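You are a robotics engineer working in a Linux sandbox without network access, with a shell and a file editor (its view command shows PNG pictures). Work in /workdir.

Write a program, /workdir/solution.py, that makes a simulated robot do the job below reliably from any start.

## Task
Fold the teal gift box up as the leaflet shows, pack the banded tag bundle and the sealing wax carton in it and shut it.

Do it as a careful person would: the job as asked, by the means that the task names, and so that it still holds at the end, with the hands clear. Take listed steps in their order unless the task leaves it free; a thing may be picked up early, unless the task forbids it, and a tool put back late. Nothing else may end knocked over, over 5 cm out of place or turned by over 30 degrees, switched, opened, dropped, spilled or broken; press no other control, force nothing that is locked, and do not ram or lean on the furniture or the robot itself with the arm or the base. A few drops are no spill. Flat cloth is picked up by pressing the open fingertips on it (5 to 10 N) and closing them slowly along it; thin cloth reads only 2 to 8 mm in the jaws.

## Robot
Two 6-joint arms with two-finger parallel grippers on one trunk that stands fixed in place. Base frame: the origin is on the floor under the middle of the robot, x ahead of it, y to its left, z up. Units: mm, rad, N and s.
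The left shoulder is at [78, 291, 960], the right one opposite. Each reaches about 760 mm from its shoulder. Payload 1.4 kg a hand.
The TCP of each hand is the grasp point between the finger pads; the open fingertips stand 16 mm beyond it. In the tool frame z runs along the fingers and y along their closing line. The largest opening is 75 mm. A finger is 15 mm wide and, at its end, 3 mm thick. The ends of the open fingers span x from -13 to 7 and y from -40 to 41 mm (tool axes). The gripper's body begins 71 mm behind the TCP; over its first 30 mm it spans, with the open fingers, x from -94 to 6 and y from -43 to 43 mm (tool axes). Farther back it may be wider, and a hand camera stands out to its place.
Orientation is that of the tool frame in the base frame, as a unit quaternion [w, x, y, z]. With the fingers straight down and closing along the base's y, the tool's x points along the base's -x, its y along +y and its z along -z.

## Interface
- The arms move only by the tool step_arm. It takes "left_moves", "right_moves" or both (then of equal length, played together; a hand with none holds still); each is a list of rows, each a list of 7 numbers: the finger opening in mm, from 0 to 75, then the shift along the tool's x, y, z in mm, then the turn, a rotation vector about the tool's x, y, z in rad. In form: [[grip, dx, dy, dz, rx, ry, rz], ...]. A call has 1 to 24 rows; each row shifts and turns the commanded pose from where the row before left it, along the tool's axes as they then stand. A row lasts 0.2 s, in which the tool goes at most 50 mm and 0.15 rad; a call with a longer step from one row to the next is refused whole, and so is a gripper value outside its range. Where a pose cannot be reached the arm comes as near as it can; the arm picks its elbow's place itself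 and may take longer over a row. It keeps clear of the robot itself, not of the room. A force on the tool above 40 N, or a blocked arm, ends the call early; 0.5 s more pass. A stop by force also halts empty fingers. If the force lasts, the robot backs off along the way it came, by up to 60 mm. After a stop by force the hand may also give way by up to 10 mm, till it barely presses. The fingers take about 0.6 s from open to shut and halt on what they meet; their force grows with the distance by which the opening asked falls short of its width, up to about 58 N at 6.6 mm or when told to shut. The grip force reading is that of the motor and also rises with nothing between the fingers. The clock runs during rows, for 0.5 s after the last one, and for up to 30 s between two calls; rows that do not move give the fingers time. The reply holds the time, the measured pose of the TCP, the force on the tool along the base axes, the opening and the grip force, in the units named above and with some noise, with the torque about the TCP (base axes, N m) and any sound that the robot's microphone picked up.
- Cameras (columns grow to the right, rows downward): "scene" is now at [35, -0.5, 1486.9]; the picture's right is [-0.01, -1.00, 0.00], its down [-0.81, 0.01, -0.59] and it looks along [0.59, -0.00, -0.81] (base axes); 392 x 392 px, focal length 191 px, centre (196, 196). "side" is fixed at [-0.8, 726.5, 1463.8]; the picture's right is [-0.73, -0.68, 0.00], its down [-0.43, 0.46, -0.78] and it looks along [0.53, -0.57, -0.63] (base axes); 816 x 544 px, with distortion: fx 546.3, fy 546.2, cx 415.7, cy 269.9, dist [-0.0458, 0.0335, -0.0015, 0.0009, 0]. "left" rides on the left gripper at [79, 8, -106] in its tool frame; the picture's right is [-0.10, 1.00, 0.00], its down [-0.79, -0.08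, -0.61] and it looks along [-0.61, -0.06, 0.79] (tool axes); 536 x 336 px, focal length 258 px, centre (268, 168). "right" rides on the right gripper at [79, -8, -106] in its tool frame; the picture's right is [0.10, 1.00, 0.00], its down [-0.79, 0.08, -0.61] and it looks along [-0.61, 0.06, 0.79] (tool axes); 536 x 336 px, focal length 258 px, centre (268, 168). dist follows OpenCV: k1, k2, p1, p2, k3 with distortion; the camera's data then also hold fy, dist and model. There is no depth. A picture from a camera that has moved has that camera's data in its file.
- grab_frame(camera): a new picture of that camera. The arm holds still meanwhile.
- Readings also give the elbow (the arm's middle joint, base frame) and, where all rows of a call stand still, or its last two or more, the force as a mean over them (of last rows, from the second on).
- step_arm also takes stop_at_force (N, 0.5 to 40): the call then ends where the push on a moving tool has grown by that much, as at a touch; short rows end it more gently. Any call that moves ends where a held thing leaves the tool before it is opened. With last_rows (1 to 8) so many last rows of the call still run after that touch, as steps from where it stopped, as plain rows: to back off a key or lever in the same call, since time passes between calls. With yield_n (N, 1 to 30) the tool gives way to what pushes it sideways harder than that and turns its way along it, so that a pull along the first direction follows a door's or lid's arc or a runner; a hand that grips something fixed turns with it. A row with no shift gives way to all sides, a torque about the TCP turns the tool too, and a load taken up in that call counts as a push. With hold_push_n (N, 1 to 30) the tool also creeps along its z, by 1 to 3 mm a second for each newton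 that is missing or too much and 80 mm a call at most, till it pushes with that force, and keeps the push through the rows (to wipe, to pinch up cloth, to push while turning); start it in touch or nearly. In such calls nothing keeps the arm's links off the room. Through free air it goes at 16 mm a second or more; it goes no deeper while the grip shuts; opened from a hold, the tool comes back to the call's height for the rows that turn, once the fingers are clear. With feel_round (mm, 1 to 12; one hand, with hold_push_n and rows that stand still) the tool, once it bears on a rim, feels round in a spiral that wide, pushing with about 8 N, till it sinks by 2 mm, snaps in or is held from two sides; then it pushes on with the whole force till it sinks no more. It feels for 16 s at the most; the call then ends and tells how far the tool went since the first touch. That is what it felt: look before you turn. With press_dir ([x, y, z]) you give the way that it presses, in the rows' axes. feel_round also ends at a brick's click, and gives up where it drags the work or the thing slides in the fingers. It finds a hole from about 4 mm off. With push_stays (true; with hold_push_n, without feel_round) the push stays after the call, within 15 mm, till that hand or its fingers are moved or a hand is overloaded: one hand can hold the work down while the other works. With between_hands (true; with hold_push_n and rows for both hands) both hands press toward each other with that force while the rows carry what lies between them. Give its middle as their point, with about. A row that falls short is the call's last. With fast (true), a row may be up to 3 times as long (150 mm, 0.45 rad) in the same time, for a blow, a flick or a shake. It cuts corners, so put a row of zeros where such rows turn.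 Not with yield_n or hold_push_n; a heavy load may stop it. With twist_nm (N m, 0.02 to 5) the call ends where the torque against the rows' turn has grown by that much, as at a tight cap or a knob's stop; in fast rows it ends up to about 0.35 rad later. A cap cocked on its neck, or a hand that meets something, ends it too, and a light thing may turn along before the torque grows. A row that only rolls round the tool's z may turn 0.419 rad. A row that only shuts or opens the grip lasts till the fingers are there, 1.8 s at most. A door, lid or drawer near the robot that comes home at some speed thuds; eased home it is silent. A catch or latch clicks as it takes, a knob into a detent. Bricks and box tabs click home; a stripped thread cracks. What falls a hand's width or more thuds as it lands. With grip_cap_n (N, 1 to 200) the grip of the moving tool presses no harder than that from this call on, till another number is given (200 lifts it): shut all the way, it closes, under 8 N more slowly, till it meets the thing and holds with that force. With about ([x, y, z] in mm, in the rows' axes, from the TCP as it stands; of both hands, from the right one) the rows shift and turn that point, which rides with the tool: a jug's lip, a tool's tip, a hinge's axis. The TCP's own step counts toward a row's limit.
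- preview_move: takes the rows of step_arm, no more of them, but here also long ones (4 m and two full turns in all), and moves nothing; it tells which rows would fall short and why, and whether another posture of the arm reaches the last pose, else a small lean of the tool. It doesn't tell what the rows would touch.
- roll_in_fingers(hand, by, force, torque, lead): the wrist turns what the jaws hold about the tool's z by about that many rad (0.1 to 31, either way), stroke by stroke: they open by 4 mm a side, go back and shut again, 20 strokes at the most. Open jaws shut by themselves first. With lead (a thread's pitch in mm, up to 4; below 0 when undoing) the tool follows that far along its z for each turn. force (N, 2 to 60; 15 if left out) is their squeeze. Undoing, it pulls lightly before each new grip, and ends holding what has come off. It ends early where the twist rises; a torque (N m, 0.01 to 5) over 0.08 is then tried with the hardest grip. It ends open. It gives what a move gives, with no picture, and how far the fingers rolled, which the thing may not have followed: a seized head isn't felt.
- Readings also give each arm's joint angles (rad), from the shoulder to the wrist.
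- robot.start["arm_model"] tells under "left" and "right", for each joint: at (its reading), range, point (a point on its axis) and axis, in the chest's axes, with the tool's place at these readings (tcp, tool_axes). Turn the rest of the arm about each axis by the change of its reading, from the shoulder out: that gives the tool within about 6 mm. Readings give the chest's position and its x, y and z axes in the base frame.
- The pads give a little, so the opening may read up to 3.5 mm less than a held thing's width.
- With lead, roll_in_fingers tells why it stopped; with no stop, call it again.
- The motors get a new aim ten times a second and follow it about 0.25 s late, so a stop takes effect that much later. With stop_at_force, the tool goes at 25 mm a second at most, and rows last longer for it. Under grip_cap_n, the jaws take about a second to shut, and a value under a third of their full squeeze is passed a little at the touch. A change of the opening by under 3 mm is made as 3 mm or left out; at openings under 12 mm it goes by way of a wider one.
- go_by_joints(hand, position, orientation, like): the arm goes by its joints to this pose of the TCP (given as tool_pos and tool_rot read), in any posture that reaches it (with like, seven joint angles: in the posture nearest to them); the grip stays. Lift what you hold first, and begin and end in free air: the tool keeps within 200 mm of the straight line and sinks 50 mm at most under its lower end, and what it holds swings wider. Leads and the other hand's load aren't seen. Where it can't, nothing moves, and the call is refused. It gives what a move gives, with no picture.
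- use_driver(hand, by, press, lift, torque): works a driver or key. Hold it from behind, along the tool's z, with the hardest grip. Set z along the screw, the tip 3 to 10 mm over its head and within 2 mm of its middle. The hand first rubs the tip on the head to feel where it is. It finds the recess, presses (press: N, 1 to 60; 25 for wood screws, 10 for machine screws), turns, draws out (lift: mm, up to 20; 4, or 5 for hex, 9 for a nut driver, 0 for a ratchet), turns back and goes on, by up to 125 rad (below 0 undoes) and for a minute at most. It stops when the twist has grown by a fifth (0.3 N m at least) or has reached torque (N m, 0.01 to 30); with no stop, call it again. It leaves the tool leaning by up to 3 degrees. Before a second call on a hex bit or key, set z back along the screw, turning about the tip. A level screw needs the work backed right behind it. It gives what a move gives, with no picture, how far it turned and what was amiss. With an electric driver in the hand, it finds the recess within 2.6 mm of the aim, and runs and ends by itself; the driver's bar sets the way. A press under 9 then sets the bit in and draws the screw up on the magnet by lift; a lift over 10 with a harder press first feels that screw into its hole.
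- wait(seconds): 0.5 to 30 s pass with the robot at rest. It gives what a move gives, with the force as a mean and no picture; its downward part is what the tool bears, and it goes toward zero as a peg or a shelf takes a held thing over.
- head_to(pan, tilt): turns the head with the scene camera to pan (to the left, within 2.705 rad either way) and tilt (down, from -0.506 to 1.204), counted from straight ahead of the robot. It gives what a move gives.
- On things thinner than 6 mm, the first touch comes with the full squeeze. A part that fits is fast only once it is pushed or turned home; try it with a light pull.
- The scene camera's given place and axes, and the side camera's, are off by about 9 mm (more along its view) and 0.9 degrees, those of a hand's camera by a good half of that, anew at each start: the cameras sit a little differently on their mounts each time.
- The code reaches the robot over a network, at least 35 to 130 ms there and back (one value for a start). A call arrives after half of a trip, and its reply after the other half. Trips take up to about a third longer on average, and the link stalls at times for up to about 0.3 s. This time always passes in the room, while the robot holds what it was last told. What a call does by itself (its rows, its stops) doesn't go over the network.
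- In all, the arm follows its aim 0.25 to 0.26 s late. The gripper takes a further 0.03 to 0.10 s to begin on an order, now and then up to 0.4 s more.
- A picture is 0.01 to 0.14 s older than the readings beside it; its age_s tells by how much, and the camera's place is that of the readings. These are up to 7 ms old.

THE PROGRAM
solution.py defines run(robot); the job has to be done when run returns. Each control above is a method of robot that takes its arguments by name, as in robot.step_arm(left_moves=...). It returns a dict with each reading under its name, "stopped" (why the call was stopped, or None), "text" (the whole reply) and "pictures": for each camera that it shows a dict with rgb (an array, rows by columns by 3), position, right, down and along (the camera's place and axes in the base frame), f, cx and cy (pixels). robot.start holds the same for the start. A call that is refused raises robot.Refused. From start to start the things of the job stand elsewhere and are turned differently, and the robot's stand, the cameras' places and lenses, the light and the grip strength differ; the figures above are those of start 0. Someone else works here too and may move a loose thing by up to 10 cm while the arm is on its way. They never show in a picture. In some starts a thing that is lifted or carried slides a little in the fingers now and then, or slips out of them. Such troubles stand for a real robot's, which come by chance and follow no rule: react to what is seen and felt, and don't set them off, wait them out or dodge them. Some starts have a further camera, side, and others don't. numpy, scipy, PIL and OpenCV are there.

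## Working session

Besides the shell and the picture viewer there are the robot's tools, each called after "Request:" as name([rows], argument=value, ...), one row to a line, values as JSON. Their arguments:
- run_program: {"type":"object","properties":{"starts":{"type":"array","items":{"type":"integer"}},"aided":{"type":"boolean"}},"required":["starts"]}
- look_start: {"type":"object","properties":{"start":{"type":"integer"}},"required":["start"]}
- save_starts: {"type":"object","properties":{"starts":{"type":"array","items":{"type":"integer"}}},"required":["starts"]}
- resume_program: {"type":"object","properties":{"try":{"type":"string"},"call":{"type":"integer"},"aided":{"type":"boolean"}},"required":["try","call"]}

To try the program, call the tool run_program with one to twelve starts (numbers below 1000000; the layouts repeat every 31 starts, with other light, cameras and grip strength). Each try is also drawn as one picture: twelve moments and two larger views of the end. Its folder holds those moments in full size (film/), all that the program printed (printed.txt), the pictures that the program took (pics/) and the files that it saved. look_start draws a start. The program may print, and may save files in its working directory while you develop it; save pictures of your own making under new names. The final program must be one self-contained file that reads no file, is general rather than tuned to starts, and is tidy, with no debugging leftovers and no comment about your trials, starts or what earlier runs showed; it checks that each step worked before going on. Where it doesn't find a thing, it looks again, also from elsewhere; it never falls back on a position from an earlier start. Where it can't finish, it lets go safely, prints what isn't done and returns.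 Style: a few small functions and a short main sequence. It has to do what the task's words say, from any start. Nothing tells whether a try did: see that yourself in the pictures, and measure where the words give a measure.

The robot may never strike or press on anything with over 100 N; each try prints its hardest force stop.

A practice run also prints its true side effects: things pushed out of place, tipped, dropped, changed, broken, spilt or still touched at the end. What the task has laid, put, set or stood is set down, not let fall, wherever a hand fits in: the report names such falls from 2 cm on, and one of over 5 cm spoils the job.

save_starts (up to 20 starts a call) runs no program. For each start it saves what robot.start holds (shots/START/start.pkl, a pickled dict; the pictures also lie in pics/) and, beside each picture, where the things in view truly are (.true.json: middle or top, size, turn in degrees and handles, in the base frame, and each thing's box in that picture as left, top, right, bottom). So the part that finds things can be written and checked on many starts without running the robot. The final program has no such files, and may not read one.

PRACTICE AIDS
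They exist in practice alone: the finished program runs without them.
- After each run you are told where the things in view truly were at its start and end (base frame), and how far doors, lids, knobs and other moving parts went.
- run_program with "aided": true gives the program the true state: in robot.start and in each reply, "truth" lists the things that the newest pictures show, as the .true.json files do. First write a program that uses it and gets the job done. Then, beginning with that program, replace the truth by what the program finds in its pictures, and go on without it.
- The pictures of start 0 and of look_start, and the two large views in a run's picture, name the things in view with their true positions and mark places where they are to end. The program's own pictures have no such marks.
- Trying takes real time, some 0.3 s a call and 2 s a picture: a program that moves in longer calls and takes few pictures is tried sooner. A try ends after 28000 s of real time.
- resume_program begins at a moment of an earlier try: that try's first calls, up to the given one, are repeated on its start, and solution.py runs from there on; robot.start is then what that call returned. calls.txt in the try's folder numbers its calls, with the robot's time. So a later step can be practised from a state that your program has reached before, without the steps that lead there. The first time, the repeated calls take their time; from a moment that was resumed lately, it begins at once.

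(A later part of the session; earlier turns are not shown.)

```bash
cd /workdir; cat src/d_move.py dev/devrig.py
```

```text
# ---------------------------------------------------------------- moving

STICTION = vec(4, 10, 8, 6, 6, 5) / 1000        # rad by which each joint trails its aim
STIFFNESS = vec(80, 80, 80, 10, 10, 10)         # N m per rad
FINGERTIPS = (0, 0, TIP)
APART = 45                                      # mm that the arms keep between them


class Aim:
    """A point of the tool at a place, with the tool's axes, its opening and the force it pushes with; `pace` is in mm a row."""

    def __init__(self, place, axes, opening=None, point=FINGERTIPS, push=(0, 0, 0), pace=40):
        self.place, self.axes, self.opening = vec(*place), axes, opening
        self.point, self.push, self.pace = vec(*point), vec(*push), pace

    def tool(self):
        return pose(self.place - self.axes @ self.point, self.axes)

    def balls(self, coarse=False):
        return moved(self.tool(), hand_balls(round(self.opening), coarse))

    def but(self, **changes):
        return Aim(**{**vars(self), **changes})

    def shifted(self, *by):
        return self.but(place=self.place + by)

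    def seen_from(self, frame):
        return self.but(place=apply(frame, self.place), axes=frame[:3, :3] @ self.axes, push=frame[:3, :3] @ self.push)


class Arm:
    """Turns wanted joint angles into rows, allowing for the joints' friction and give."""

    def __init__(self, hand):
        self.hand, self.slack, self.bias = hand, np.zeros(6), np.zeros(6)

    def read(self, reply):
        w, *axis = vec(*reply[self.hand + '_tool_rot'])
        turn = 2 * np.arctan2(norm(axis), w) * vec(*axis) / max(norm(axis), 1e-9)
        self.measured = pose(reply[self.hand + '_tool_pos'], rot(turn))
        self.q, self.width = backward(self.hand, self.measured), reply[self.hand + '_gripper_width']

    def start_afresh(self):
        self.wanted, self.command, self.push = self.q, self.measured, np.zeros(3)

    def bearable(self, q, point, push):
        """As much of a push as the arm can keep up between calls without counting as blocked."""
        lead = forward(self.hand, q + joint_torques(self.hand, q, point, push) / STIFFNESS) - forward(self.hand, q)
        return push * min(1, 82 / max(norm(lead[:3, 3]), 1))

    def command_for(self, q, point, push):
        self.slack = np.clip(self.slack + (q - self.wanted) / .002, -1, 1)
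        self.wanted, self.push = q, push
        return forward(self.hand, q + STICTION * self.slack + self.bias + joint_torques(self.hand, q, point, push) / STIFFNESS)

    def rows_needed(self, command, speed):
        D = inv(self.command) @ command
        return int(max(norm(D[:3, 3]) / 49, norm(rotvec(D[:3, :3])) / .148) / speed) + 1

    def rows_to(self, command, count):
        rows = []
        for left in range(count, 0, -1):
            D = inv(self.command) @ command
            row = np.r_[np.round(D[:3, 3] / left, 1), np.round(rotvec(D[:3, :3]) / left, 3)]
            self.command = self.command @ nudge(row)
            rows.append([float(self.opening), *map(float, row)])
        return rows


class Rig:
    """The robot, with what is known of it and of the box."""

    def __init__(self, robot):
        self.robot, self.arms = robot, {h: Arm(h) for h in HANDS}
        pictures = robot.start['pictures']
        self.take(robot.start)
        for arm in self.arms.values():
            arm.start_afresh()
            arm.opening = 75
        self.given_mounts = {h: inv(self.arms[h].measured) @ camera_pose(pictures[h]) for h in HANDS}
        self.belief = Belief({h: find_mount(pictures[h], h) for h in HANDS})

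    def take(self, reply):
        self.reply = reply
        for arm in self.arms.values():
            arm.read(reply)

    def tool(self, hand):
        return self.belief.tool(hand, self.arms[hand].q)

    def aimed(self, hand):
        return self.belief.tool(hand, self.arms[hand].wanted)

    def play(self, path, speed=1, **options):
        """Runs a list of {hand: (joints, opening, point, push)}; tells whether every row was done."""
        rows = {h: [] for h in path[0]}
        path = path[:-1] + [{h: (q, opening, point, self.arms[h].bearable(q, point, push)) for h, (q, opening, point, push) in path[-1].items()}]
        for moment in path:
            commands = {}
            for h, (q, opening, point, push) in moment.items():
                self.arms[h].opening = opening
                commands[h] = self.arms[h].command_for(q, point, push)
            count = max(self.arms[h].rows_needed(commands[h], speed) for h in rows)
            for h in rows:
                rows[h] += self.arms[h].rows_to(commands[h], count)
        if speed > 1:
            options['fast'] = True
        for i in range(0, len(next(iter(rows.values()))), 24):
            self.take(self.robot.step_arm(**{h + '_moves': r[i:i + 24] for h, r in rows.items()}, **options))
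            short = [h for h in rows if self.reply['stopped'] or any(key.startswith(h + ' hand') for key in self.reply)]
            if short:
                for h in short if i + 24 >= len(rows[short[0]]) else rows:
                    self.arms[h].start_afresh()
                return False
        return True

    def go(self, ways, frame=None, **options):
        """Takes each hand straight through its list of aims, both in step. Aims are in the box's frame unless another is given."""
        frame = self.belief.box() if frame is None else frame
        now = {h: (self.aimed(h), self.arms[h].push, self.arms[h].opening) for h in ways}
        path = []
        for k in range(max(map(len, ways.values()))):
            legs, count = {}, 1
            for h, way in ways.items():
                aim, (T, push, opening) = way[min(k, len(way) - 1)].seen_from(frame), now[h]
                start, turn = apply(T, aim.point), rotvec(aim.axes @ T[:3, :3].T)
                count = max(count, norm(aim.place - start) / aim.pace, norm(aim.tool()[:3, 3] - T[:3, 3]) / 40,
                            norm(turn) / min(.12, aim.pace / 250), norm(aim.push - push) / 6)
                legs[h] = (aim, start, T[:3, :3], turn, push)
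                now[h] = (aim.tool(), aim.push, opening if aim.opening is None else aim.opening)
            for t in np.linspace(0, 1, int(np.ceil(count - 1e-3)) + 1)[1:]:
                path.append({h: (self.belief.joints(h, aim.but(place=start + t * (aim.place - start), axes=rot(t * turn) @ R).tool()),
                                 now[h][2], aim.point, push + t * (aim.push - push))
                             for h, (aim, start, R, turn, push) in legs.items()})
        return self.play(path, **options)

    def settle(self, hand):
        """Learns from a rest in free air by how much the arm misses its aim."""
        arm = self.arms[hand]
        arm.bias = np.clip(arm.bias + .5 * (arm.wanted - arm.q), -.012, .012)

    def reachable_above(self, hand, T, height):
        """Joint angles with the fingertips above those of T, leant outward as far as the wrist needs."""
        tips = apply(T, FINGERTIPS)
        tips[2] = max(tips[2], TABLE + height)
        out = tips - SHOULDER[hand]
        heading, best = np.degrees(np.arctan2(out[1], out[0])), None
        for lean in (*range(0, 61, 5), *range(-5, -31, -5)):
            q = self.belief.joints(hand, Aim(tips, leaning(lean, heading) @ T[:3, :3]).tool())
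            if best is None or joint_room(q) > joint_room(best):
                best = q
            if joint_room(q) > .06:
                break
        return best

    def between(self, hand, start, goal):
        """Joint angles from one posture to another, never lower than the line between both ends."""
        ends = [apply(forward(hand, q), FINGERTIPS) for q in (start, goal)]
        way = []
        for t in np.linspace(0, 1, int(max(abs(goal - start).max() / .2, norm(ends[1] - ends[0]) / 50)) + 2)[1:]:
            q = start + t * (goal - start)
            T = forward(hand, q)
            sunk = (1 - t) * ends[0][2] + t * ends[1][2] - apply(T, FINGERTIPS)[2]
            higher = backward(hand, pose((0, 0, sunk)) @ T)
            way.append(higher if sunk > 1 and joint_room(higher) > .02 else q)
        return way

    def commanded_balls(self, hand):
        arm = self.arms[hand]
        return arm_balls(hand, backward(hand, arm.command), arm.opening)

    def route(self, hand, goal, opening):
        """A way to those joint angles that keeps clear of the robot, the other arm and the box."""
        start, other = self.arms[hand].wanted, self.commanded_balls(OTHER[hand])
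        frames, to_box, best = panel_frames(self.belief.angles()), inv(self.belief.box()), (-np.inf, None)

        def room(q):
            balls, own = arm_balls(hand, q, opening), moved(to_box @ self.belief.tool(hand, q), hand_balls(round(opening), True))
            return min(body_room(hand, balls), gap(balls, other) - APART, box_gap(own, frames) - 8)

        def aside(q, swing, up):
            return self.reachable_above(hand, pose((0, 0, up)) @ self.belief.tool(hand, q - vec(swing, 0, 0, 0, 0, 0)), 0)

        enough = min(room(start), room(goal), 0) - 1
        for swing, up in ((0, 0), (.25, 0), (0, 80), (.5, 40), (.25, 150), (.8, 100), (.5, 220)):
            stops = [start, aside(start, swing, up), aside(goal, swing, up), goal] if swing or up else [start, goal]
            way = [q for a, b in zip(stops, stops[1:]) for q in self.between(hand, a, b)]
            least = min(map(room, way))
            if least > best[0] and min(map(joint_room, way)) > -.02:
                best = (least, way)
            if best[0] > enough:
                break
        return best[1] or [goal]

    def rise(self, hand, height):
        """Lifts a hand straight up if its fingertips are lower than that."""
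        if apply(self.aimed(hand), FINGERTIPS)[2] < TABLE + height - 3:
            T = self.belief.tool(hand, self.reachable_above(hand, self.aimed(hand), height))
            self.go({hand: [Aim(apply(T, FINGERTIPS), T[:3, :3])]}, pose())

    def travel(self, hand, aim, height=80, frame=None):
        """Takes a hand over the top of the box to rest above an aim."""
        frame = self.belief.box() if frame is None else frame
        self.rise(hand, min(height, 80))
        opening = self.arms[hand].opening if aim.opening is None else aim.opening
        way = self.route(hand, self.reachable_above(hand, frame @ aim.tool(), height), opening)
        done = self.play([{hand: (q, opening, FINGERTIPS, np.zeros(3))} for q in way + way[-1:]], 2)
        if done:
            self.settle(hand)
        return done

    def park(self, *hands):
        for h in hands:
            self.travel(h, Aim((290, 470 * SIDE[h], TABLE + 190), hand_axes(90 + 35 * SIDE[h], 20, 35 * SIDE[h])), 190, pose())

    def picture(self, camera):
        picture = dict(self.robot.grab_frame(camera=camera)['pictures'][camera], name=camera)
        if camera in HANDS:
            picture['joints'] = backward(camera, camera_pose(picture) @ inv(self.given_mounts[camera]))
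        picture['arms'] = {h: (arm.q, arm.width) for h, arm in self.arms.items()}
        return picture

    def arms_in(self, picture):
        """Which pixels of a picture the robot's own arms may cover."""
        hidden, to_camera = np.zeros(picture['rgb'].shape[:2], np.uint8), inv(self.belief.camera(picture))
        for h, (q, width) in picture['arms'].items():
            balls = moved(to_camera @ self.belief.tool(h, q) @ inv(forward(h, q)), arm_balls(h, q, width, False))
            for ball in balls[balls[:, 2] > 50 + balls[:, 3]]:
                radius = (ball[3] + (1 if h == picture['name'] else 8)) * picture['f'] * norm(ball[:3]) / ball[2] ** 2
                cv2.circle(hidden, tuple(int(v) for v in project(picture, ball[:3])), int(radius) + 1, 1, -1)
        return hidden

    def look(self, camera, picture=None):
        """Updates the belief from one picture; tells whether the box was seen as believed."""
        picture = picture or self.picture(camera)
        x, P, met, seen = self.belief.fit(picture, self.arms_in(picture))
        self.last_fit = (picture, met, seen)
        if met < max(12, .4 * seen):
            return False
        self.belief.x, self.belief.P = x, P
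        return True


import os, pickle, time
def fmt(v,n=1): return '['+' '.join(f'{x:.{n}f}' for x in v)+']'
SHORT={'left side':'near','right side':'far','front wall':'front','wall top':'top','inner wall':'inner','back wall':'back','lid':'lid','lid flap':'flap',
 'left front ear':'near front ear','right front ear':'far front ear','left back ear':'near back ear','right back ear':'far back ear','left lid wing':'near wing','right lid wing':'far wing'}
ABB={n:(''.join(w[0] for w in n.split()) if ' ' in n else n) for n in CREASES}
def variant(): return int(os.getcwd().split('start')[-1].split('_')[0])//31
def draw(belief,c,k=1):
    im=cv2.resize(c['rgb'][...,::-1],None,fx=k,fy=k,interpolation=cv2.INTER_CUBIC); T=inv(belief.camera(c))@belief.box()
    for n,F in panel_frames(belief.angles()).items():
        Q=apply(T@F,raised(PANELS[n][3]))
        for a,b in zip(Q,np.roll(Q,1,0)):
            if min(a[2],b[2])>10: cv2.line(im,*[tuple(int(v) for v in np.clip(((project(c,x)+.5)*k-.5)*16,-1e6,1e6)) for x in(a,b)],(0,0,255),1,cv2.LINE_AA,4)
    return im
class Spy:
    def __init__(s,robot): s.r=robot; s.n=0; s.truth={}; s.start=robot.start; s.Refused=robot.Refused; s.log=[]; s.note(robot.start); s.t=robot.start.get('time',0)
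    def note(s,r):
        s.fresh=set()
        for t in r.get('truth') or []: n=t['name'].replace('teal gift box ',''); s.truth[SHORT.get(n,n)]=t; s.fresh.add(SHORT.get(n,n))
        s.t=r.get('time',getattr(s,'t',0))
    def __getattr__(s,name):
        def call(**kw):
            r=getattr(s.r,name)(**kw); s.n+=1; s.note(r)
            s.log.append((s.n,name,{k:v for k,v in r.items() if k not in('pictures','text')}))
            for k,v in r.items():
                if (k=='stopped' or k.startswith(('left hand','right hand')) or 'sound' in k or 'hear' in k) and v: print(f'   !{s.n} {k[:5]}: {str(v)[:95]}')
            return r
        return call
    def angles(s): return {n:t['now'] for n,t in s.truth.items() if 'now' in t}
    def place(s): t=s.truth['teal gift box']; return vec(*t['centre'][:2],t['yaw'])
class Dev(Rig):
    AID=True
    def __init__(s,robot,state=None):
        robot=Spy(robot); s.shown={}
        if state:
            d=pickle.load(open(state,'rb')); s.robot=robot; robot.n=d.pop('n'); robot.truth={**d.pop('truth'),**robot.truth}
            arms=d.pop('arms'); b=d.pop('belief'); s.__dict__.update(d)
            s.arms={h:Arm(h) for h in HANDS}; s.belief=Belief(b['mounts']); s.belief.__dict__.update(b)
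            for h in HANDS: s.arms[h].__dict__.update(arms[h])
        else: Rig.__init__(s,robot)
    def mark(s,name=''):
        d={k:v for k,v in vars(s).items() if k not in('robot','last_fit')}
        d.update(n=s.robot.n,truth=s.robot.truth,arms={h:vars(a) for h,a in s.arms.items()},belief=vars(s.belief))
        pickle.dump(d,open(f'state{s.robot.n}.pkl','wb')); print('MARK',s.robot.n,name)
    def aid(s):
        b=s.belief
        for n,a in s.robot.angles().items():
            if n in s.robot.fresh: b.expect(n,a,.3)
        if 'teal gift box' in s.robot.fresh:
            b.unsettle(20,10); H=np.eye(len(b.x))[b.PLACE:b.ANGLE]; K=b.P@H.T@inv(H@b.P@H.T+np.diag([.5,.5,.35])**2)
            b.x=b.x+K@(s.robot.place()-H@b.x); b.P=b.P-K@H@b.P
    def look(s,camera,picture=None):
        picture=picture or s.picture(camera)
        if s.AID: s.aid()
        pickle.dump(dict(picture={k:v for k,v in picture.items() if k not in('teal','light')},belief=vars(s.belief),truth=s.robot.truth,fresh=s.robot.fresh),open(f'look{s.robot.n:03d}.pkl','wb'))
        before=apply(inv(s.belief.box())@s.tool(camera),FINGERTIPS) if camera in HANDS else s.belief.x[48:51].copy()
        ok=Rig.look(s,camera,picture)
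        after=apply(inv(s.belief.box())@s.tool(camera),FINGERTIPS) if camera in HANDS else s.belief.x[48:51]
        if s.VERB or not ok: print(f'  {s.robot.n} look {camera[0]} {s.last_fit[1]}/{s.last_fit[2]} {"" if ok else "BAD"} d{fmt(after-before)}')
        cv2.imwrite(f'fit{s.robot.n:03d}.png',draw(s.belief,picture))
        return ok
    VERB=False
    def changes(s):
        out=[f'{ABB[n]}={a:.0f}' for n,a in s.robot.angles().items() if abs(a-s.shown.get(n,0))>1.5]
        s.shown.update({n:a for n,a in s.robot.angles().items() if abs(a-s.shown.get(n,0))>1.5})
        if 'teal gift box' in s.robot.truth and (abs(s.robot.place()-s.shown.get('box',0))>(2,2,1)).any(): s.shown['box']=s.robot.place(); out.append('box'+fmt(s.shown['box'],0))
        return ' '.join(out)
    def go(s,ways,frame=None,tag=None,**kw):
        F=s.belief.box() if frame is None else frame
        r=Rig.go(s,ways,frame,**kw)
        if tag is not None:
            print(f'{s.robot.n} {s.robot.t:.0f}s {tag}',*[f"{h[0]} e{fmt(apply(inv(F)@s.tool(h),w[-1].point)-w[-1].place,0)} g{s.arms[h].width:.0f}" for h,w in ways.items()],s.changes())
        return r
    def play(s,path,speed=1,**kw):
        for h in path[0]:
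            m=min(joint_room(p[h][0]) for p in path)
            if m<0.0: print('   UNREACHABLE',h,round(m,2),fmt(min((p[h][0] for p in path),key=joint_room),2))
        return Rig.play(s,path,speed,**kw)
    def say(s,*a): print(s.robot.n,f'{s.robot.t:.0f}s',*a,s.changes())
STATE=None
def run(robot):
    g=Dev(robot,STATE); t=time.time()
    try: main(g)
    finally: pickle.dump(g.robot.log,open('log.pkl','wb')); print('real',round(time.time()-t))
```

```bash
cd /workdir; cat dev/ops0.py dev/ops1.py dev/x1.py
```

```text
def heading_of(g,hand,place):
    d=vec(*place[:2])-apply(inv(g.belief.box()),SHOULDER[hand])[:2]
    return np.degrees(np.arctan2(d[1],d[0]))
def natural(g,hand,place,lean=0,roll=0,**kw):
    h=heading_of(g,hand,place); return Aim(place,hand_axes(h+90+roll,lean,h),**kw)
def commanded(g,hand,aim,box=None):
    aim=aim.seen_from(g.belief.box() if box is None else box); q=g.belief.joints(hand,aim.tool())
    return q,q+joint_torques(hand,q,aim.point,aim.push)/STIFFNESS
def room(g,hand,aims,box=None):
    """rad; body distance counted at 200 mm a rad"""
    r=9
    for a in aims:
        q,c=commanded(g,hand,a,box); r=min(r,joint_room(q),joint_room(c))
        if r<0: return r
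        r=min(r,.05+body_room(hand,arm_balls(hand,c,a.opening or 0))/200)
    return r
def least_lean(g,hand,place,roll=0,need=.12,start=0,**kw):
    for l in range(start,66,5):
        a=natural(g,hand,place,l,roll,**kw)
        if room(g,hand,[a])>need: break
    return a
def err(g):
    t=g.robot.angles(); b=g.belief.angles()
    return ' '.join(f'{ABB[n]}:{b[n]:.0f}/{t[n]:.0f}' for n in t if abs(b[n]-t[n])>2.5)
def begin(g):
    b=g.belief
    g.park(*HANDS); pic=g.picture('scene')
    for i,(v,s) in enumerate(zip(g.robot.place()+(4,-3,1),(15,15,3))): b.assume(48+i,v,s)
    g.look('scene',pic)
def calibrate(g,hand):
    spots={LEFT:[((-20,60,110),0,0),((0,210,90),-50,10),((20,-60,70),50,25),((70,0,50),-70,0),((-90,-20,50),60,0)],
           RIGHT:[((-40,-130,110),0,0),((30,-120,60),60,10),((-90,-80,50),-60,10)]}[hand]
    for place,roll,lean in spots:
        a=least_lean(g,hand,place,roll,start=lean,opening=75)
        g.travel(hand,a,place[2]); g.look(hand)
FLAT={'far':((94,0),0,51.2),'near':((-94,0),180,51.2),'inner':((0,-137.6),-90,54.4),'far wing':((89.6,235),0,42.9),'near wing':((-89.6,235),180,42.9),'flap':((0,300.6),90,42.4)}
PAR=dict(t0=-3,P=25,t2=52)
def lift_aims(name,angle,along,pitch,flip,t1,t2):
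    origin,out,L=FLAT[name]; F=flat_pose(*origin,out,0); e=L*cos(angle)+HALF*sin(angle); dz=7.5*abs(sin(pitch))
    s=-1 if flip else 1; P=PAR['P']; t0=PAR['t0'] if angle<5 else -2
    a=min((67 if angle<5 else 70)-e,26) if angle<50 else 4
    def at(z,lean,opening,push=0,pace=40,order=None,x=-a):
        return Aim((x-3,along,z+dz),hand_axes(180*flip,lean,0,pitch*s),opening if order is None else order,(0,-s*(opening/2+3),TIP),(0,0,-push),pace).seen_from(F)
    w=a+e; w0=min(75,w+8); top=max(25,L*sin(angle)+12)
    A=dict(above=at(top,0,w0,x=-a-4),land=[at(10,t0/2,w0,x=-a-4),at(2,t0,w0,6,5,x=-a-4)],
        near=[at(2,t0,w,6),at(2,t0,w,P)],shut=[at(2,t0,w,P,order=0)],
        tilt=[at(2.5,t1,w,P,28 if angle<3 else 20,0)],ease=[at(2.5,t1,w,P,19,0).shifted(0,0,.3*(i%2)) for i in range(2 if angle<3 else 8)]+[at(2.5,t1,w,10,19,0)],
        free=[at(4,t1,w,0,order=75),at(10,t1,w,0,order=75),at(40,0,75,x=-a-6)],
        over=[at(3,t2,3,8,22,0,x=-3)],back=[at(2.5,-10,3,6,22,0,x=-2)],off=[at(6,-10,3,0,order=40,x=0),at(L+15,0,3,order=40,x=8)],w=w)
    if name=='inner':
        A['back']=[at(3+51*sin(f),t2,3,2,12,0,x=-3-51*(1-cos(f))) for f in(20,40,55)]; A['back']+=still(A['back'][-1],8)
        A['back']+=[at(3+51*sin(27),12,3,0,22,0,x=-3-51*(1-cos(27)))]; A['off']=[at(28,12,3,0,order=40,x=-9),at(95,5,3,order=40,x=-20)]
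    if angle>=50: A.update(land=[at(10,0,w0),at(2,0,w0,8,5)],near=[at(2,0,w0*k,9) for k in(.75,.5,.25,.1)],shut=[at(2,0,3,9,order=0,x=-2)])
    return A
def clear(g,aims,skip=(),angles={}):
    F=panel_frames({**g.belief.angles(),**angles}); return min(box_gap(a.but(opening=a.opening or 60*bool(a.point[1])).balls(True),F,skip) for a in aims)
def best_lift(g,hand,name,angle,alongs=(0,),need=.05):
    for t1,t2 in ((46,PAR['t2']),(38,PAR['t2']),(36,48),(32,44),(30,40),(28,35)):
        if angle<3: t1=min(t1,34)
        c=[]
        for along,pitch,flip in product(alongs,(0,10,-10,20,-20,30,-30),(0,1)):
            A=lift_aims(name,angle,along,pitch,flip,t1,t2); r=room(g,hand,[A['over'][-1],A['above'],A['near'][-1],A['back'][-1]]+A['tilt']*int(angle<50))
            if r>need and clear(g,A['tilt']+A['near'][-1:],[n for n in PANELS if name in lineage(n) or n in lineage(name)+['base']])>4: c.append((min(r,.15)-abs(pitch)*.003-abs(along)*.0002+.03*(abs(g.arms[hand].q-commanded(g,hand,A['above'])[0]).max()<.5),along,pitch,flip,t1,t2))
        if c: return max(c)[1:]
def still(aim,n): return [aim.shifted(0,0,.3*(i%2)) for i in range(n)]
def lift(g,hand,name,alongs=(0,)):
    b=g.belief; arm=g.arms[hand]; log=[]
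    def now(): return b.angles()[name]+(b.angles()['top'] if name=='inner' else 0)
    def note(k):
        t=g.robot.angles(); log.append(f'{k} g{arm.width:.0f}/{g.reply[hand+"_gripper_force"]:.0f} F{g.reply[hand+"_wrist_force"][2]:.0f} a{t.get(name,0)+(t.get("top",0) if name=="inner" else 0):.0f}')
    plan=best_lift(g,hand,name,now(),alongs)
    if plan is None: print('no plan',name); return False
    A=lift_aims(name,now(),*plan)
    if abs(arm.q-commanded(g,hand,A['above'])[0]).max()>.3:
        g.travel(hand,A['above']); g.go({hand:[A['above']]}); g.look(hand); A=lift_aims(name,now(),*plan)
    g.go({hand:[A['above']]+A['land']+A['near']},grip_cap_n=200)
    g.go({hand:A['shut']},grip_cap_n=16 if now()<8 else 19 if now()<28 else 28); note(f'w{A["w"]:.0f}')
    if arm.width>28 and now()<50:
        g.go({hand:A['tilt']+A['ease']}); note('tilt')
    if arm.width<28 and now()>12:
        g.go({hand:A['over']+still(A['over'][-1],15)},grip_cap_n=35); note('over')
        g.go({hand:A['back']+A['off']},grip_cap_n=200) or g.go({hand:A['off']}); b.expect(name,68,8)
    else:
        g.go({hand:A['free']},grip_cap_n=200) or g.go({hand:A['free'][1:]}); b.expect(name,now()*1.5+15,12)
    b.unsettle(3,1.5); g.look(hand); g.say(name,plan,' | '.join(log))
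    return True
def fold(g,name,alongs=(0,),enough=62,tries=4):
    b=g.belief
    for k in range(tries):
        if b.angles()[name]+(b.angles()['top'] if name=='inner' else 0)>enough or not lift(g,LEFT,name,alongs): break
    g.mark()

def follow(g,hand,before,turning=True):
    b=g.belief; D=g.tool(hand)@inv(before)
    if not turning: D=pose(apply(g.tool(hand),FINGERTIPS)-apply(before,FINGERTIPS))
    turn=np.degrees(np.arctan2(D[1,0]-D[0,1],D[0,0]+D[1,1])); a,c=apply(before,FINGERTIPS),apply(g.tool(hand),FINGERTIPS)
    b.x[48:50]=(c+rot((0,0,np.radians(turn)))@(b.box()[:3,3]-a))[:2]; b.x[50]+=turn
def carry_aims(name,angle,along,pitch,flip):
    origin,out,L=FLAT[name]; F=flat_pose(*origin,out,0); s=-1 if flip else 1; t=(angle-90)/2; dz=7.5*abs(sin(pitch))
    at=lambda z,w,pace=30: Aim((z*cos(angle),along,z+dz),hand_axes(180*flip,t,0,pitch*s),w,pace=pace).seen_from(F)
    return at(65,45),at(18,45,20),at(18,0)
def carry(g,goal,hand=LEFT):
    b=g.belief; c=[]; start=b.x[48:51].copy(); ang=b.angles()
    for name,along,pitch,flip in product(('near','far'),(0,-35,35),range(-30,31,10),(0,1)):
        if ang[name]<55: continue
        A=carry_aims(name,ang[name],along,pitch,flip); r=min(room(g,hand,A[:2]),room(g,hand,A[:2],flat_pose(*goal)))
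        if r>.03 and clear(g,A[:2],(name,))>2: c.append((min(r,.2)-abs(pitch)*.003-abs(along)*.0005,name,along,pitch,flip))
    name,*plan=max(c)[1:]; above,open_,shut=carry_aims(name,ang[name],*plan)
    g.travel(hand,above); g.go({hand:[above,open_]}); g.go({hand:[shut]},grip_cap_n=35); before=g.tool(hand); w=g.arms[hand].width
    frames=[flat_pose(*(start+t*(vec(*goal)-start))) for t in(.25,.5,.75,1)]
    g.go({hand:[shut.seen_from(F).but(pace=18) for F in frames]},pose()); follow(g,hand,before); pred=b.x[48:51].copy()
    g.go({hand:[open_]*2+[above]},grip_cap_n=200); b.unsettle(4,2); g.look(hand); g.say('carry',name,plan,f'g{w:.0f}',fmt(pred,0))

def touching(name,angles,spot,axes,opening=0,floor=4,point=FINGERTIPS):
    """the aim at which the hand just touches the panel's outer face near spot"""
    frames=panel_frames(angles); F=frames[name]; out=-F[:3,2]; back=vec(out[0],out[1],max(out[2],1e-6)); back/=norm(back)
    p=apply(F,(*spot,0)); p[2]=max(p[2],floor); aim=Aim(p+back*60,axes,opening,point)
    b=aim.balls(); d=60.
    for _ in range(25):
        m=panel_gap(b,frames,name)
        if m<.2 or d<-15: break
        d-=m; b[:,:3]-=back*m
    return aim.but(place=p+back*d),out,back
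def push_way(name,angles,spot,axes,stops,lever,k):
    way=[]; rest=angles[name]
    for i,a in enumerate(stops):
        aim,out,back=touching(name,{**angles,name:a},spot,axes)
        if i==0: way.append(aim.but(place=aim.place+back*12))
        way.append(aim.but(push=-out*k*max(0,min(a-rest,.47*a))/lever,pace=12))
    return way
def orientations(g,hand,place,rolls=(-90,-60,-30,0,30,60,90),leans=(0,15,30,45),sides=(0,)):
    h=heading_of(g,hand,place)
    return [((r,l,s),hand_axes(h+90+r,l,h+s)) for r in rolls for l in leans for s in (sides if l else (0,))]
def arm_of(g,hand,aim): return arm_balls(hand,commanded(g,hand,aim)[1],aim.opening)
def plan_push(g,hand,name,spot,stops,lever,k,holds):
    ang=g.belief.angles(); other=OTHER[hand]; P=[]; H=[]
    carried=[n for n in PANELS if name in lineage(n)]
    few=[stops[0],stops[len(stops)//2],stops[-1]]; frames=[panel_frames({**ang,name:s}) for s in few]; spots=[apply(F[name],(*spot,0)) for F in frames]
    for key,axes in orientations(g,hand,spots[1],sides=(-50,0,50)):
        if room(g,hand,[Aim(spots[1],axes)])<.05: continue
        w=push_way(name,ang,spot,axes,few,lever,k); r=room(g,hand,w)
        if r<.05: continue
        c=min(box_gap(a.balls(),F,carried) for a,F in zip(w[1:],frames))
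        stand=np.mean([norm(a.place-p) for a,p in zip(w[1:],spots)])
        P.append((min(r,.2)*30+min(c,8)-stand*.5-key[1]*.05,key,axes,w,r,c,stand))
    for place in holds:
        for key,axes in orientations(g,other,place,rolls=(-60,0,60),leans=(0,10,20,30,40,50)):
            a=Aim((*place,4),axes,0,push=(0,0,-13)); r=room(g,other,[a,a.shifted(0,0,70).but(push=(0,0,0))])
            if r<.05: continue
            c=min(box_gap(a.balls(True),F,('base','front','back')) for F in frames)
            H.append((min(r,.15)*30+min(c,10)-key[1]*.08-norm(place)*.03,key,a,r,c))
    P=sorted(P,key=lambda x:-x[0])[:15]; H=sorted(H,key=lambda x:-x[0])[:60]; best=None
    PB=[np.vstack([arm_of(g,hand,a) for a in (p[3][0].shifted(0,0,60),*p[3][1:])]) for p in P]
    for h in H:
        hb=arm_of(g,other,h[2])
        for p,pb in zip(P,PB):
            G=gap(hb,pb); s=p[0]+h[0]+min(G-60,0)*.5
            if best is None or s>best[0]: best=(s,p,h,G)
    s,p,h,G=best
    print(f'plan {name} {hand[0]} {p[1]} r{p[4]:.2f} c{p[5]:.0f} st{p[6]:.0f} | hold {fmt(h[2].place[:2],0)} {h[1]} r{h[3]:.2f} c{h[4]:.0f} | gap {G:.0f}')
    return p[2],h[2]
def hold(g,hand,aim,height=80):
    g.travel(hand,aim,height); g.go({hand:[aim.but(push=(0,0,0)).shifted(0,0,3),aim]})
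HOLDS=[(u,v) for u in(-45,0,45) for v in(-40,0,40)]
def do_push(g,hand,name,spot,stops,lever,k,holds=HOLDS,stage=False):
    other=OTHER[hand]; b=g.belief
    stops=[b.angles()[name]]+[s for s in stops if s>b.angles()[name]+5]
    axes,h=plan_push(g,hand,name,spot,stops,lever,k,holds)
    w=push_way(name,b.angles(),spot,axes,stops,lever,k)
    g.rise(other,80)
    if gap(g.commanded_balls(other),arm_of(g,hand,w[0].shifted(0,0,60)))<APART: g.park(other)
    g.travel(hand,w[0].but(opening=0)); hold(g,other,h); b.unsettle(2,1); g.look(hand)
    w=push_way(name,b.angles(),spot,axes,stops,lever,k)
    g.go({hand:w[:2]})
    if stage:
        for a,s in zip(w[2:],stops[1:]):
            g.go({hand:[a]},tag=f'{s} ff{fmt(a.push)}')
    else: g.go({hand:w[2:]},tag=name)
    g.go({hand:[w[-1]]*6},tag='held')
    g.go({hand:[a.but(push=(0,0,0),pace=25) for a in w[:0:-2]]+[w[0]]},tag='back')
    b.expect(name,SET*stops[-1],10); g.rise(hand,80); b.unsettle(2,1); g.look(hand); g.say()

def best_hold(g,hand,places,busy,press=15,frames=None):
    best=(-1e9,None); frames=frames or [panel_frames(g.belief.angles())]
    for place in places:
        for key,axes in orientations(g,hand,place,rolls=(-60,0,60),leans=(0,15,30,45),sides=(-50,0,50)):
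            a=Aim((*place,4),axes,0,push=(0,0,-press)); r=room(g,hand,[a,a.shifted(0,0,70).but(push=(0,0,0))])
            if r<.05: continue
            c=min(box_gap(a.balls(True),F,('base','back')) for F in frames); G=gap(arm_of(g,hand,a),busy)
            s=min(r,.15)*30+min(c,10)-key[1]*.08-norm(place)*.03+min(G-60,0)*.5
            if s>best[0]: best=(s,a,f'hold {place} {key} r{r:.2f} c{c:.0f} G{G:.0f}')
    print(best[2]); return best[1]
RP=dict(k=3.2,r=36)
def roll_aims(f0,along,pitch,flip):
    F=flat_pose(along,0,90,0); s=-1 if flip else 1; dz=7.5*abs(sin(pitch)); r=RP['r']
    def at(v,z,lean,w,push=(0,0),pace=12,order=None):
        return Aim((v,0,z),hand_axes(180*flip,lean,0,pitch*s),w if order is None else order,(0,-s*w/2,TIP),(push[0],0,push[1]),pace).seen_from(F)
    def arc(a,off=0):
        f=RP['k']*min(a,2.2*max(a-f0,0))/r; d=HALF+off+dz*.5
        return at(-86.6-r*cos(a)-d*sin(a),HALF+r*sin(a)-d*cos(a),min(48,max(25,105-a)),75,(f*sin(a),f*cos(a)))
    f=RP['k']*90/r
    return dict(above=at(-165,60,48,75,pace=40),land=[at(-160,9+dz,48,75,pace=25),arc(f0,3)],
        up=[arc(a) for a in np.linspace(f0,88,5)[1:]],
        over=[at(-88,r,42,75,(f,0),25),at(-88,r,42,44,(f,0))],
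        level=[at(-88,r-4,18,42,(f*.8,-4),20)],down=[at(-88,20,10,40,(f*.6,-10),6),at(-88,6+dz,2,37,(f*.4,-13),6)],
        shut=[at(-88,5+dz,0,w,(f*.2,-7)) for w in(30,23,16,10)]+[at(-88,5+dz,0,9,(0,-5),order=0)],
        off=[at(-103,10+dz,0,40),at(-103,75,0,40,pace=30)])
def roll(g,hand=RIGHT,stop=None):
    b=g.belief; other=OTHER[hand]; c=[]; f0=b.angles()['front']
    for along,pitch,flip in product((0,-12,12),range(-40,41,10),(0,1)):
        A=roll_aims(f0,along,pitch,flip); r=room(g,hand,[A['above']]+[A[k][-1] for k in('land','up','over','down','shut','off')])
        if r>.05:
            cl=clear(g,[A['down'][-1]],('base','front','top','inner'),{'near front ear':90,'far front ear':90,'near':85,'far':85})
            c.append((min(r,.15)-abs(pitch)*.003+min(cl,8)*.01,along,pitch,flip,round(r,2),round(cl)))
    print('roll',max(c)[1:]); plan=max(c)[1:4]; A=roll_aims(f0,*plan)
    busy=np.vstack([arm_of(g,hand,A[k][-1]) for k in('up','level','down','shut')])
    h=best_hold(g,other,[(u,v) for u in(-30,0,30) for v in(20,40,60)],busy,22)
    hold(g,other,h); g.travel(hand,A['above']); g.go({hand:[A['above']]}); b.unsettle(2,1); g.look(hand); g.picture('scene')
    A=roll_aims(b.angles()['front'],*plan); g.go({hand:A['land']},tag='land'); g.mark()
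    def both(aims,tag):
        before=g.tool(other); g.go({hand:aims,other:[h.but(push=h.push-a.push*(1,1,0)*.8) for a in aims]},tag=tag); follow(g,other,before,False)
    both(A['up'],'up'); aim=A['up'][-1]; more=0
    for _ in range(4):
        short=(aim.place-apply(inv(b.box())@g.tool(hand),aim.point))[1]
        if short<2 or more>5: break
        more+=min(.25*short,2.5); both([aim.but(push=aim.push+(0,more,0))],f'more{more:.1f}')
    g.picture(hand)
    for k,share in(('over',1),('level',.8),('down',.5),('shut',0)): both([a.but(push=a.push+(0,more*share,0)) for a in A[k]],k); g.picture(hand)
    g.go({hand:A['off']},tag='off'); g.rise(other,80); g.park(*HANDS); g.look('scene'); g.say()
STATE='/workdir/runs/023_start12/state123.pkl'
def main(g):
    b=g.belief
    g.park(LEFT); calibrate(g,RIGHT); g.park(RIGHT)
    fold(g,'inner',(0,-25,25),55,6)
    carry(g,(420,150,5)); g.mark()
    roll(g); g.mark()
```

Request:
resume_program(try="023_start12", call=123, aided=true)

```text
start 12: the program ran to its end; ended at 404 s after 70 calls; force stops 0; side effects: none; picture: runs/025_start12/film.png
truly, at the start (base frame, mm): teal gift box middle [427.0, 179.0, 751.0], turned 8.0 degrees; banded tag bundle middle [447.0, -126.0, 764.0], turned 102.0 degrees; teal gift box inside top [426.0, 181.0, 753.0], turned 8.0 degrees; sealing wax carton middle [348.0, -142.0, 764.0], turned 95.0 degrees; teal gift box left side middle [308.0, 161.0, 751.0], turned to 0.0 degrees (shut 90.0, open 0.0); teal gift box left front ear middle [325.0, 50.0, 751.0], turned to -0.0 degrees (shut 90.0, open 0.0); teal gift box left back ear middle [292.0, 272.0, 751.0], turned to 0.0 degrees (shut 90.0, open 0.0); teal gift box front wall middle [443.0, 68.0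, 751.0], turned to -0.0 degrees (shut 90.0, open 0.0); teal gift box back wall middle [410.0, 290.0, 751.0], turned to 0.0 degrees (shut 90.0, open 0.0); teal gift box wall top middle [447.0, 39.0, 751.0], turned to -0.0 degrees (shut 90.0, open 0.0); teal gift box inner wall middle [452.0, 11.0, 751.0], turned to 0.0 degrees (shut 90.0, open 0.0); teal gift box left lid wing middle [286.0, 383.0, 751.0], turned to 0.0 degrees (shut 90.0, open 0.0); teal gift box right side middle [545.0, 196.0, 751.0], turned to 0.0 degrees (shut 90.0, open 0.0); teal gift box lid middle [395.0, 396.0, 751.0], turned to 0.0 degrees (shut 90.0, open 0.0); teal gift box right front ear middle [561.0, 85.0, 751.0], turned to -0.0 degrees (shut 90.0, open 0.0); teal gift box right back ear middle [529.0, 307.0, 751.0], turned to 0.0 degrees (shut 90.0, open 0.0)
truly, at the end (base frame, mm): teal gift box middle [414.0, 159.0, 752.0], turned 6.0 degrees; banded tag bundle middle [447.0, -126.0, 764.0], turned 102.0 degrees; teal gift box inside top [414.0, 161.0, 753.0], turned 6.0 degrees; sealing wax carton middle [348.0, -142.0, 764.0], turned 95.0 degrees; teal gift box lid flap middle [381.0, 479.0, 752.0], turned to 0.0 degrees (shut 90.0, open 0.0); teal gift box left lid wing middle [282.0, 369.0, 752.0], turned to 0.2 degrees (shut 90.0, open 0.0); teal gift box lid middle [391.0, 377.0, 751.0], turned to 0.0 degrees (shut 90.0, open 0.0); teal gift box left back ear middle [329.0, 243.0, 784.0], turned to 71.9 degrees (shut 90.0, open 0.0); teal gift box right lid wing middle [500.0, 392.0, 752.0], turned to 0.7 degrees (shut 90.0, open 0.0); teal gift box back wall middle [402.0, 271.0, 752.0], turned to -0.0 degrees (shut 90.0, open 0.0); teal gift box right back ear middle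 [481.0, 258.0, 785.0], turned to 73.5 degrees (shut 90.0, open 0.0); teal gift box left side middle [313.0, 149.0, 776.0], turned to 72.7 degrees (shut 90.0, open 0.0); small order board middle [398.0, -134.0, 753.0], turned 99.0 degrees; teal gift box right side middle [516.0, 169.0, 776.0], turned to 70.9 degrees (shut 90.0, open 0.0); teal gift box left front ear middle [349.0, 63.0, 784.0], turned to 79.4 degrees (shut 90.0, open 0.0)
truly, parts that move: teal gift box left side turns from 90 (shut) to 0 (open) degrees: 0 at the start, 0 to 78.1 on the way, 72.7 at the end; teal gift box left front ear turns from 90 (shut) to 0 (open) degrees: -0 at the start, -0 to 138.9 on the way, 79.4 at the end; teal gift box left back ear turns from 90 (shut) to 0 (open) degrees: 0 at the start, 0 to 73 on the way, 71.9 at the end; teal gift box front wall turns from 90 (shut) to 0 (open) degrees: -0 at the start, -0.2 to 100.4 on the way, 68.4 at the end; teal gift box back wall turns from 90 (shut) to 0 (open) degrees: 0 at the start, 0 to 0.2 on the way, -0 at the end; teal gift box wall top turns from 90 (shut) to 0 (open) degrees: -0 at the start, -0 to 85.7 on the way, 51.3 at the end; teal gift box inner wall turns from 90 (shut) to 0 (open) degrees: 0 at the start, -0.1 to 46.1 on the way, 26 at the end; teal gift box left lid wing turns from 90 (shut) to 0 (open) degrees: 0 at the start, 0 to 0.2 on the way, 0.2 at the end
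141 293s inner (0, 0, 1, 34, 52) w67 g66/13 F24 a0 | tilt g29/0 F3 a0 box[413 195 7]
146 306s inner (0, 0, 1, 34, 52) w67 g66/14 F22 a0 | tilt g38/0 F6 a7 top=6 box[412 200 7]
151 323s inner (0, 0, 1, 46, 52) w70 g70/14 F24 a7 | tilt g40/8 F5 a57 top=17 inner=3 box[410 212 7]
156 339s inner (0, 0, 1, 46, 52) w70 g69/16 F23 a20 | tilt g34/7 F8 a79 top=25 inner=10 box[408 228 6]
   !159 stopp: stopped in row 7 (left hand): the held thing left the tool; the commanded pose is now the measu
163 359s inner (0, 0, 1, 46, 52) w70 g31/15 F24 a49 | tilt g4/24 F2 a114 | over g4/32 F17 a131 top=47 inner=24 far=67 box[413 246 5]
MARK 163 
169 370s carry near [0, 0, 1] g2 [418 153 5] near=78 box[414 152 5]
MARK 169 
roll (12, -20, 0, np.float64(0.16), 13)
hold (-30, 60) (60, 15, -50) r0.47 c10 G63
  175 look r 21/166 BAD d[0.0 0.0 0.0]
177 383s land r e[-5 -17 -1] g75 
MARK 177 
178 386s up r e[0 15 13] g75 l e[-5 6 -5] g0 near=71 nfe=119 front=98 top=34 inner=20 ffe=118
180 388s over r e[-4 14 12] g44 l e[-5 8 -5] g0 near=69 ffe=120
182 390s level r e[1 15 18] g41 l e[-5 8 -5] g0 nfe=126 front=99 top=36 inner=27 far=70 ffe=126
184 393s down r e[0 17 44] g37 l e[-4 9 -5] g0 near=73 nfe=134 top=38 inner=33 far=72 ffe=135
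186 395s shut r e[6 25 49] g0 l e[-5 9 -5] g0 nfe=139 top=50 inner=22 far=74 ffe=139
188 396s off r e[-0 -4 -0] g40 nfe=92 front=77 inner=24 far=71 ffe=94
193 404s nfe=79 front=68 inner=26 ffe=81 box[414 159 6]
MARK 193 
real 780
```

```bash
cd /workdir; cat src/c_see.py
```

```text
# ---------------------------------------------------------------- seeing

def camera_pose(picture):
    return pose(picture['position'], rot(rotvec(np.array([picture['right'], picture['down'], picture['along']]).T)))


def project(picture, points):
    """Pixels of points that are given in the camera's frame."""
    return points[..., :2] / np.maximum(points[..., 2:], 5) * picture['f'] + [picture['cx'] - .5, picture['cy'] - .5]


def along_normals(image, pixels, normals, steps, outside):
    at = pixels[:, None] + steps[None, :, None] * normals[:, None]
    return map_coordinates(image, [at[..., 1], at[..., 0]], order=1, cval=outside)


def rim_in_picture(picture, points, directions):
    """Pixels of rim points, the rim's normals there, and how a shift of a point moves it along its normal."""
    pixels = project(picture, points)
    run = project(picture, points + directions) - pixels
    normals = np.c_[-run[:, 1], run[:, 0]] / (norm(run, axis=1)[:, None] + 1e-9)
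    depth = np.maximum(points[:, 2:], 5)
    return pixels, normals, np.c_[normals, -(normals * points[:, :2]).sum(1)[:, None] / depth] * picture['f'] / depth


def robust_step(J, offsets, prior, pull, scale):
    """One Gauss-Newton step that heeds outliers little; gives the step and its information matrix."""
    step = np.zeros(J.shape[1])
    for _ in range(4):
        weights = 1 / (1 + ((offsets - J @ step) / scale) ** 2) / (2 * scale) ** 2
        information = J.T @ (J * weights[:, None]) + prior
        step = np.linalg.solve(information, J.T @ (weights * offsets) - pull)
    return step, information


FINGER = np.array([(7.4, 56.8, -42.5), (7.4, 51.9, -30.5), (7.4, 46.7, -18.5), (7.4, 43.4, -6.5), (7.4, 41.6, 5.5), (7.4, 40, 13.5),
                   (7.4, 37.5, 13.5), (-3.5, 37.5, 13.5), (-11.2, 37.5, 5.5), (-20.4, 37.5, -6.5), (-28, 37.5, -18.5),
                   (-35.9, 37.5, -30.5), (-44.5, 37.5, -42.5)])


def find_mount(picture, hand):
    """Where a hand's camera truly sits on the tool, from the outline of the open fingers in its picture."""
    s = SIDE[hand]
    T = inv(pose((79.3, 7.3 * s, -106.2), rot(rotvec(np.array([[-.098 * s, -.788, -.608], [.995, -.077 * s, -.06 * s], [0, -.611, .792]])))))
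    points, directions = [], []
    for side in (-1, 1):
        for a, b in zip(FINGER[:-1] * (1, side, 1), FINGER[1:] * (1, side, 1)):
            n = max(2, int(norm(b - a) / 2.5))
            points += [a + (b - a) * (i + .5) / n for i in range(n)]
            directions += [(b - a) * side / norm(b - a)] * n
    green = cv2.GaussianBlur(picture['rgb'][..., 1].astype(np.float32), (0, 0), .7)
    prior, total = np.diag(vec(5, 5, 5, .008, .008, .008) ** -2), np.zeros(6)
    for reach in (24, 20, 14, 10, 7, 5, 3, 3):
        X = apply(T, points)
        pixels, normals, G = rim_in_picture(picture, X, directions @ T[:3, :3].T)
        steps = np.arange(-reach - 1, reach + 1.1, .25)
        shade = along_normals(green, pixels, normals, steps, np.nan)
        rise = np.nan_to_num(shade[:, 8:] - shade[:, :-8])
        contrast = rise / (np.nan_to_num(shade[:, :-8]) + 30)
        rise *= abs(np.arange(rise.shape[1]) - contrast.argmax(1)[:, None]) <= 8
        weights = np.maximum(rise - .5 * rise.max(1)[:, None], 0) + 1e-9
        offsets, ok = weights @ steps[4:-4] / weights.sum(1), contrast.max(1) > .2
        step, _ = robust_step(np.c_[G, np.cross(X, G)][ok], offsets[ok], prior, prior @ total, max(reach / 4, .6))
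        total += step
        T = nudge(step) @ T
    return inv(T)


def tealness(rgb):
    r, g, b = cv2.split(cv2.GaussianBlur(rgb.astype(np.float32), (0, 0), .6))
    return (np.minimum(g, 1.15 * b) - r) / (g + 25)


def silhouette(picture, T, angles, hidden):
    """The box's outer rim as a camera sees it (T: box to camera): points, directions and panel names."""
    height, width = hidden.shape
    body, points, directions, names = np.zeros_like(hidden), [], [], []
    for name, frame in panel_frames(angles).items():
        M, rim = T @ frame, RIMS[name]
        face = np.sign(-M[:3, 3] @ M[:3, 2])
        for z in (-HALF, HALF):
            X = apply(M, raised(np.r_[PANELS[name][3], rim[:, :2]], z))
            if (X[:, 2] > 15).sum() > 2:
                cv2.fillConvexPoly(body, cv2.convexHull(np.round(project(picture, X[X[:, 2] > 15]) * 16).astype(np.int32)), 1, 8, 4)
        points.append(apply(M, raised(rim, face * HALF)))
        directions.append(face * rim[:, 2:] @ M[:3, :2].T)
        names += [name] * len(rim)
    points, directions = np.vstack(points), np.vstack(directions)
    pixels, normals, _ = rim_in_picture(picture, points, directions)
    ok = (points[:, 2] > 20) & (pixels > 2).all(1) & (pixels < (width - 3, height - 3)).all(1)
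    for px, mm in ((1.5, 3), (2.5, 6)):
        beyond = pixels + normals * (px + mm * picture['f'] / np.maximum(points[:, 2:], 20))
        column, row = np.clip(np.round(beyond), 0, (width - 1, height - 1)).astype(int).T
        ok &= (body[row, column] == 0) & (hidden[row, column] == 0)
    return points[ok], directions[ok], np.array(names)[ok]


def teal_ends(picture, pixels, normals, reach):
    """How far along each normal the teal ends against a bright ground; nan where it does not."""
    if 'teal' not in picture:
        picture.update(teal=tealness(picture['rgb']), light=picture['rgb'].max(2).astype(np.float32))
    steps = np.arange(-reach - 4, reach + 4.1, .5)
    teal = along_normals(picture['teal'], pixels, normals, steps, np.nan)
    light = along_normals(picture['light'], pixels, normals, steps, 0)
    within, level, a, b = teal[:, 2:-13], .4 * teal[:, 2:-13], teal[:, 7:-8], teal[:, 8:-7]
    hit = (within > .15) & (a >= level) & (b < level) & (teal[:, 15:] < .02) & (light[:, 15:] > .75 * light[:, 2:-13])
    offsets = np.where(hit, steps[7:-8] + .5 * (a - level) / np.where(hit, a - b, 1), np.inf)
    offsets = offsets[np.arange(len(offsets)), abs(offsets).argmin(1)]
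    return np.where(np.isfinite(offsets), offsets, np.nan)


class Belief:
    """A Kalman filter over the errors of both arms and of the scene camera, the box's place and its creases' angles."""
    ARM = {LEFT: 0, RIGHT: 21}
    SCENE, PLACE, ANGLE = 42, 48, 51

    def __init__(self, mounts):
        arm = [.035] * 6 + [.003, .003, .008] + [2] * 3 + [.015] * 3 + [3] * 3 + [.008] * 3
        spread = vec(*arm, *arm, 7, 7, 12, .015, .015, .015, 100, 100, 30, *[.3] * len(CREASES))
        self.x, self.P, self.mounts = np.zeros(len(spread)), np.diag(spread ** 2), mounts

    def errors(self, hand, x=None):
        """An arm's joint offsets, sag, tool error and base error."""
        e = (self.x if x is None else x)[self.ARM[hand]:]
        return e[:6], e[6:9], nudge(e[9:15]), pose(SHOULDER[hand]) @ nudge(e[15:21]) @ pose(-SHOULDER[hand])

    def tool(self, hand, q, x=None):
        """Where the tool truly is at these joint readings."""
        offsets, sag, tool, base = self.errors(hand, x)
        return base @ forward(hand, q + offsets + np.r_[0, sag * weight_torques(hand, q), 0, 0]) @ tool

    def joints(self, hand, T):
        """The joint readings at which the tool truly has that pose."""
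        offsets, sag, tool, base = self.errors(hand)
        q = backward(hand, inv(base) @ T @ inv(tool)) - offsets
        return q - np.r_[0, sag * weight_torques(hand, q), 0, 0]

    def camera(self, picture, x=None):
        x = self.x if x is None else x
        if picture['name'] == 'scene':
            return camera_pose(picture) @ nudge(x[self.SCENE:self.PLACE])
        return self.tool(picture['name'], picture['joints'], x) @ self.mounts[picture['name']]

    def box(self, x=None):
        return flat_pose(*(self.x if x is None else x)[self.PLACE:self.ANGLE])

    def angles(self, x=None):
        return dict(zip(CREASES, (self.x if x is None else x)[self.ANGLE:]))

    def assume(self, index, value, spread):
        self.P[index, :] = self.P[:, index] = 0
        self.x[index], self.P[index, index] = value, spread ** 2

    def expect(self, name, angle, spread):
        self.assume(self.ANGLE + CREASES.index(name), angle, spread)

    def unsettle(self, shift, turn):
        """The box may have moved by about so much."""
        place = np.arange(self.PLACE, self.ANGLE)
        self.P[place, place] += vec(shift, shift, turn) ** 2

    def view(self, picture, x):
        """The box's pose in the camera's frame; x ends with a small jitter of this one picture."""
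        ahead = pose((0, 0, 145))
        return ahead @ nudge(x[-6:]) @ inv(ahead) @ inv(self.camera(picture, x)) @ self.box(x)

    def slopes(self, picture, x, X, G, names):
        """How each entry of x moves the rim points X along their normals."""
        T, J = self.view(picture, x), np.zeros((len(X), len(x)))
        first, count = (self.SCENE, 6) if picture['name'] == 'scene' else (self.ARM[picture['name']], 21)
        twist = np.c_[G, np.cross(X, G)]
        for i in (*range(first, first + count), *range(self.PLACE, self.ANGLE), *range(len(x) - 6, len(x))):
            D = self.view(picture, x + 1e-4 * (np.arange(len(x)) == i)) @ inv(T)
            J[:, i] = twist @ vec(*D[:3, 3], D[2, 1], D[0, 2], D[1, 0]) / 1e-4
        frames = panel_frames(self.angles(x))
        for i, name in enumerate(CREASES):
            M, (_, point, axis, _) = T @ frames[name], PANELS[name]
            carried = np.isin(names, [other for other in PANELS if name in lineage(other)])
            J[:, self.ANGLE + i] = np.radians(np.cross(M[:3, :2] @ axis, X - apply(M, (*point, 0))) * G).sum(1) * carried
        return J

    def fit(self, picture, hidden):
        """Fits the box's rim to a picture. Gives the new state, its covariance, and the counts of rim points met and in view."""
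        n = len(self.x)
        start = np.r_[self.x, np.zeros(6)]
        spread = np.diag(np.r_[np.zeros(n), vec(.4, .4, .4, .002, .002, .002) ** 2])
        spread[:n, :n] = self.P
        x, prior, reach = start, inv(spread), None
        for _ in range(14):
            X, directions, names = silhouette(picture, self.view(picture, x), self.angles(x), hidden)
            if len(X) < 10:
                return self.x, self.P, 0, len(X)
            pixels, normals, G = rim_in_picture(picture, X, directions)
            J = self.slopes(picture, x, X, G, names)
            reach = max(reach * .7, 3) if reach else np.clip(3 * np.percentile(np.sqrt((J @ spread * J).sum(1)), 90), 9, 60)
            offsets = teal_ends(picture, pixels, normals, int(reach))
            ok = np.isfinite(offsets)
            step, information = robust_step(J[ok], offsets[ok], prior, prior @ (x - start), max(reach / 4, .7))
            x = x + step
            if reach == 3 and abs(J @ step).max() < .5:
                break
        return x[:n], inv(information)[:n, :n], int((abs(offsets - J @ step)[ok] < 1.2).sum()), len(X)
```

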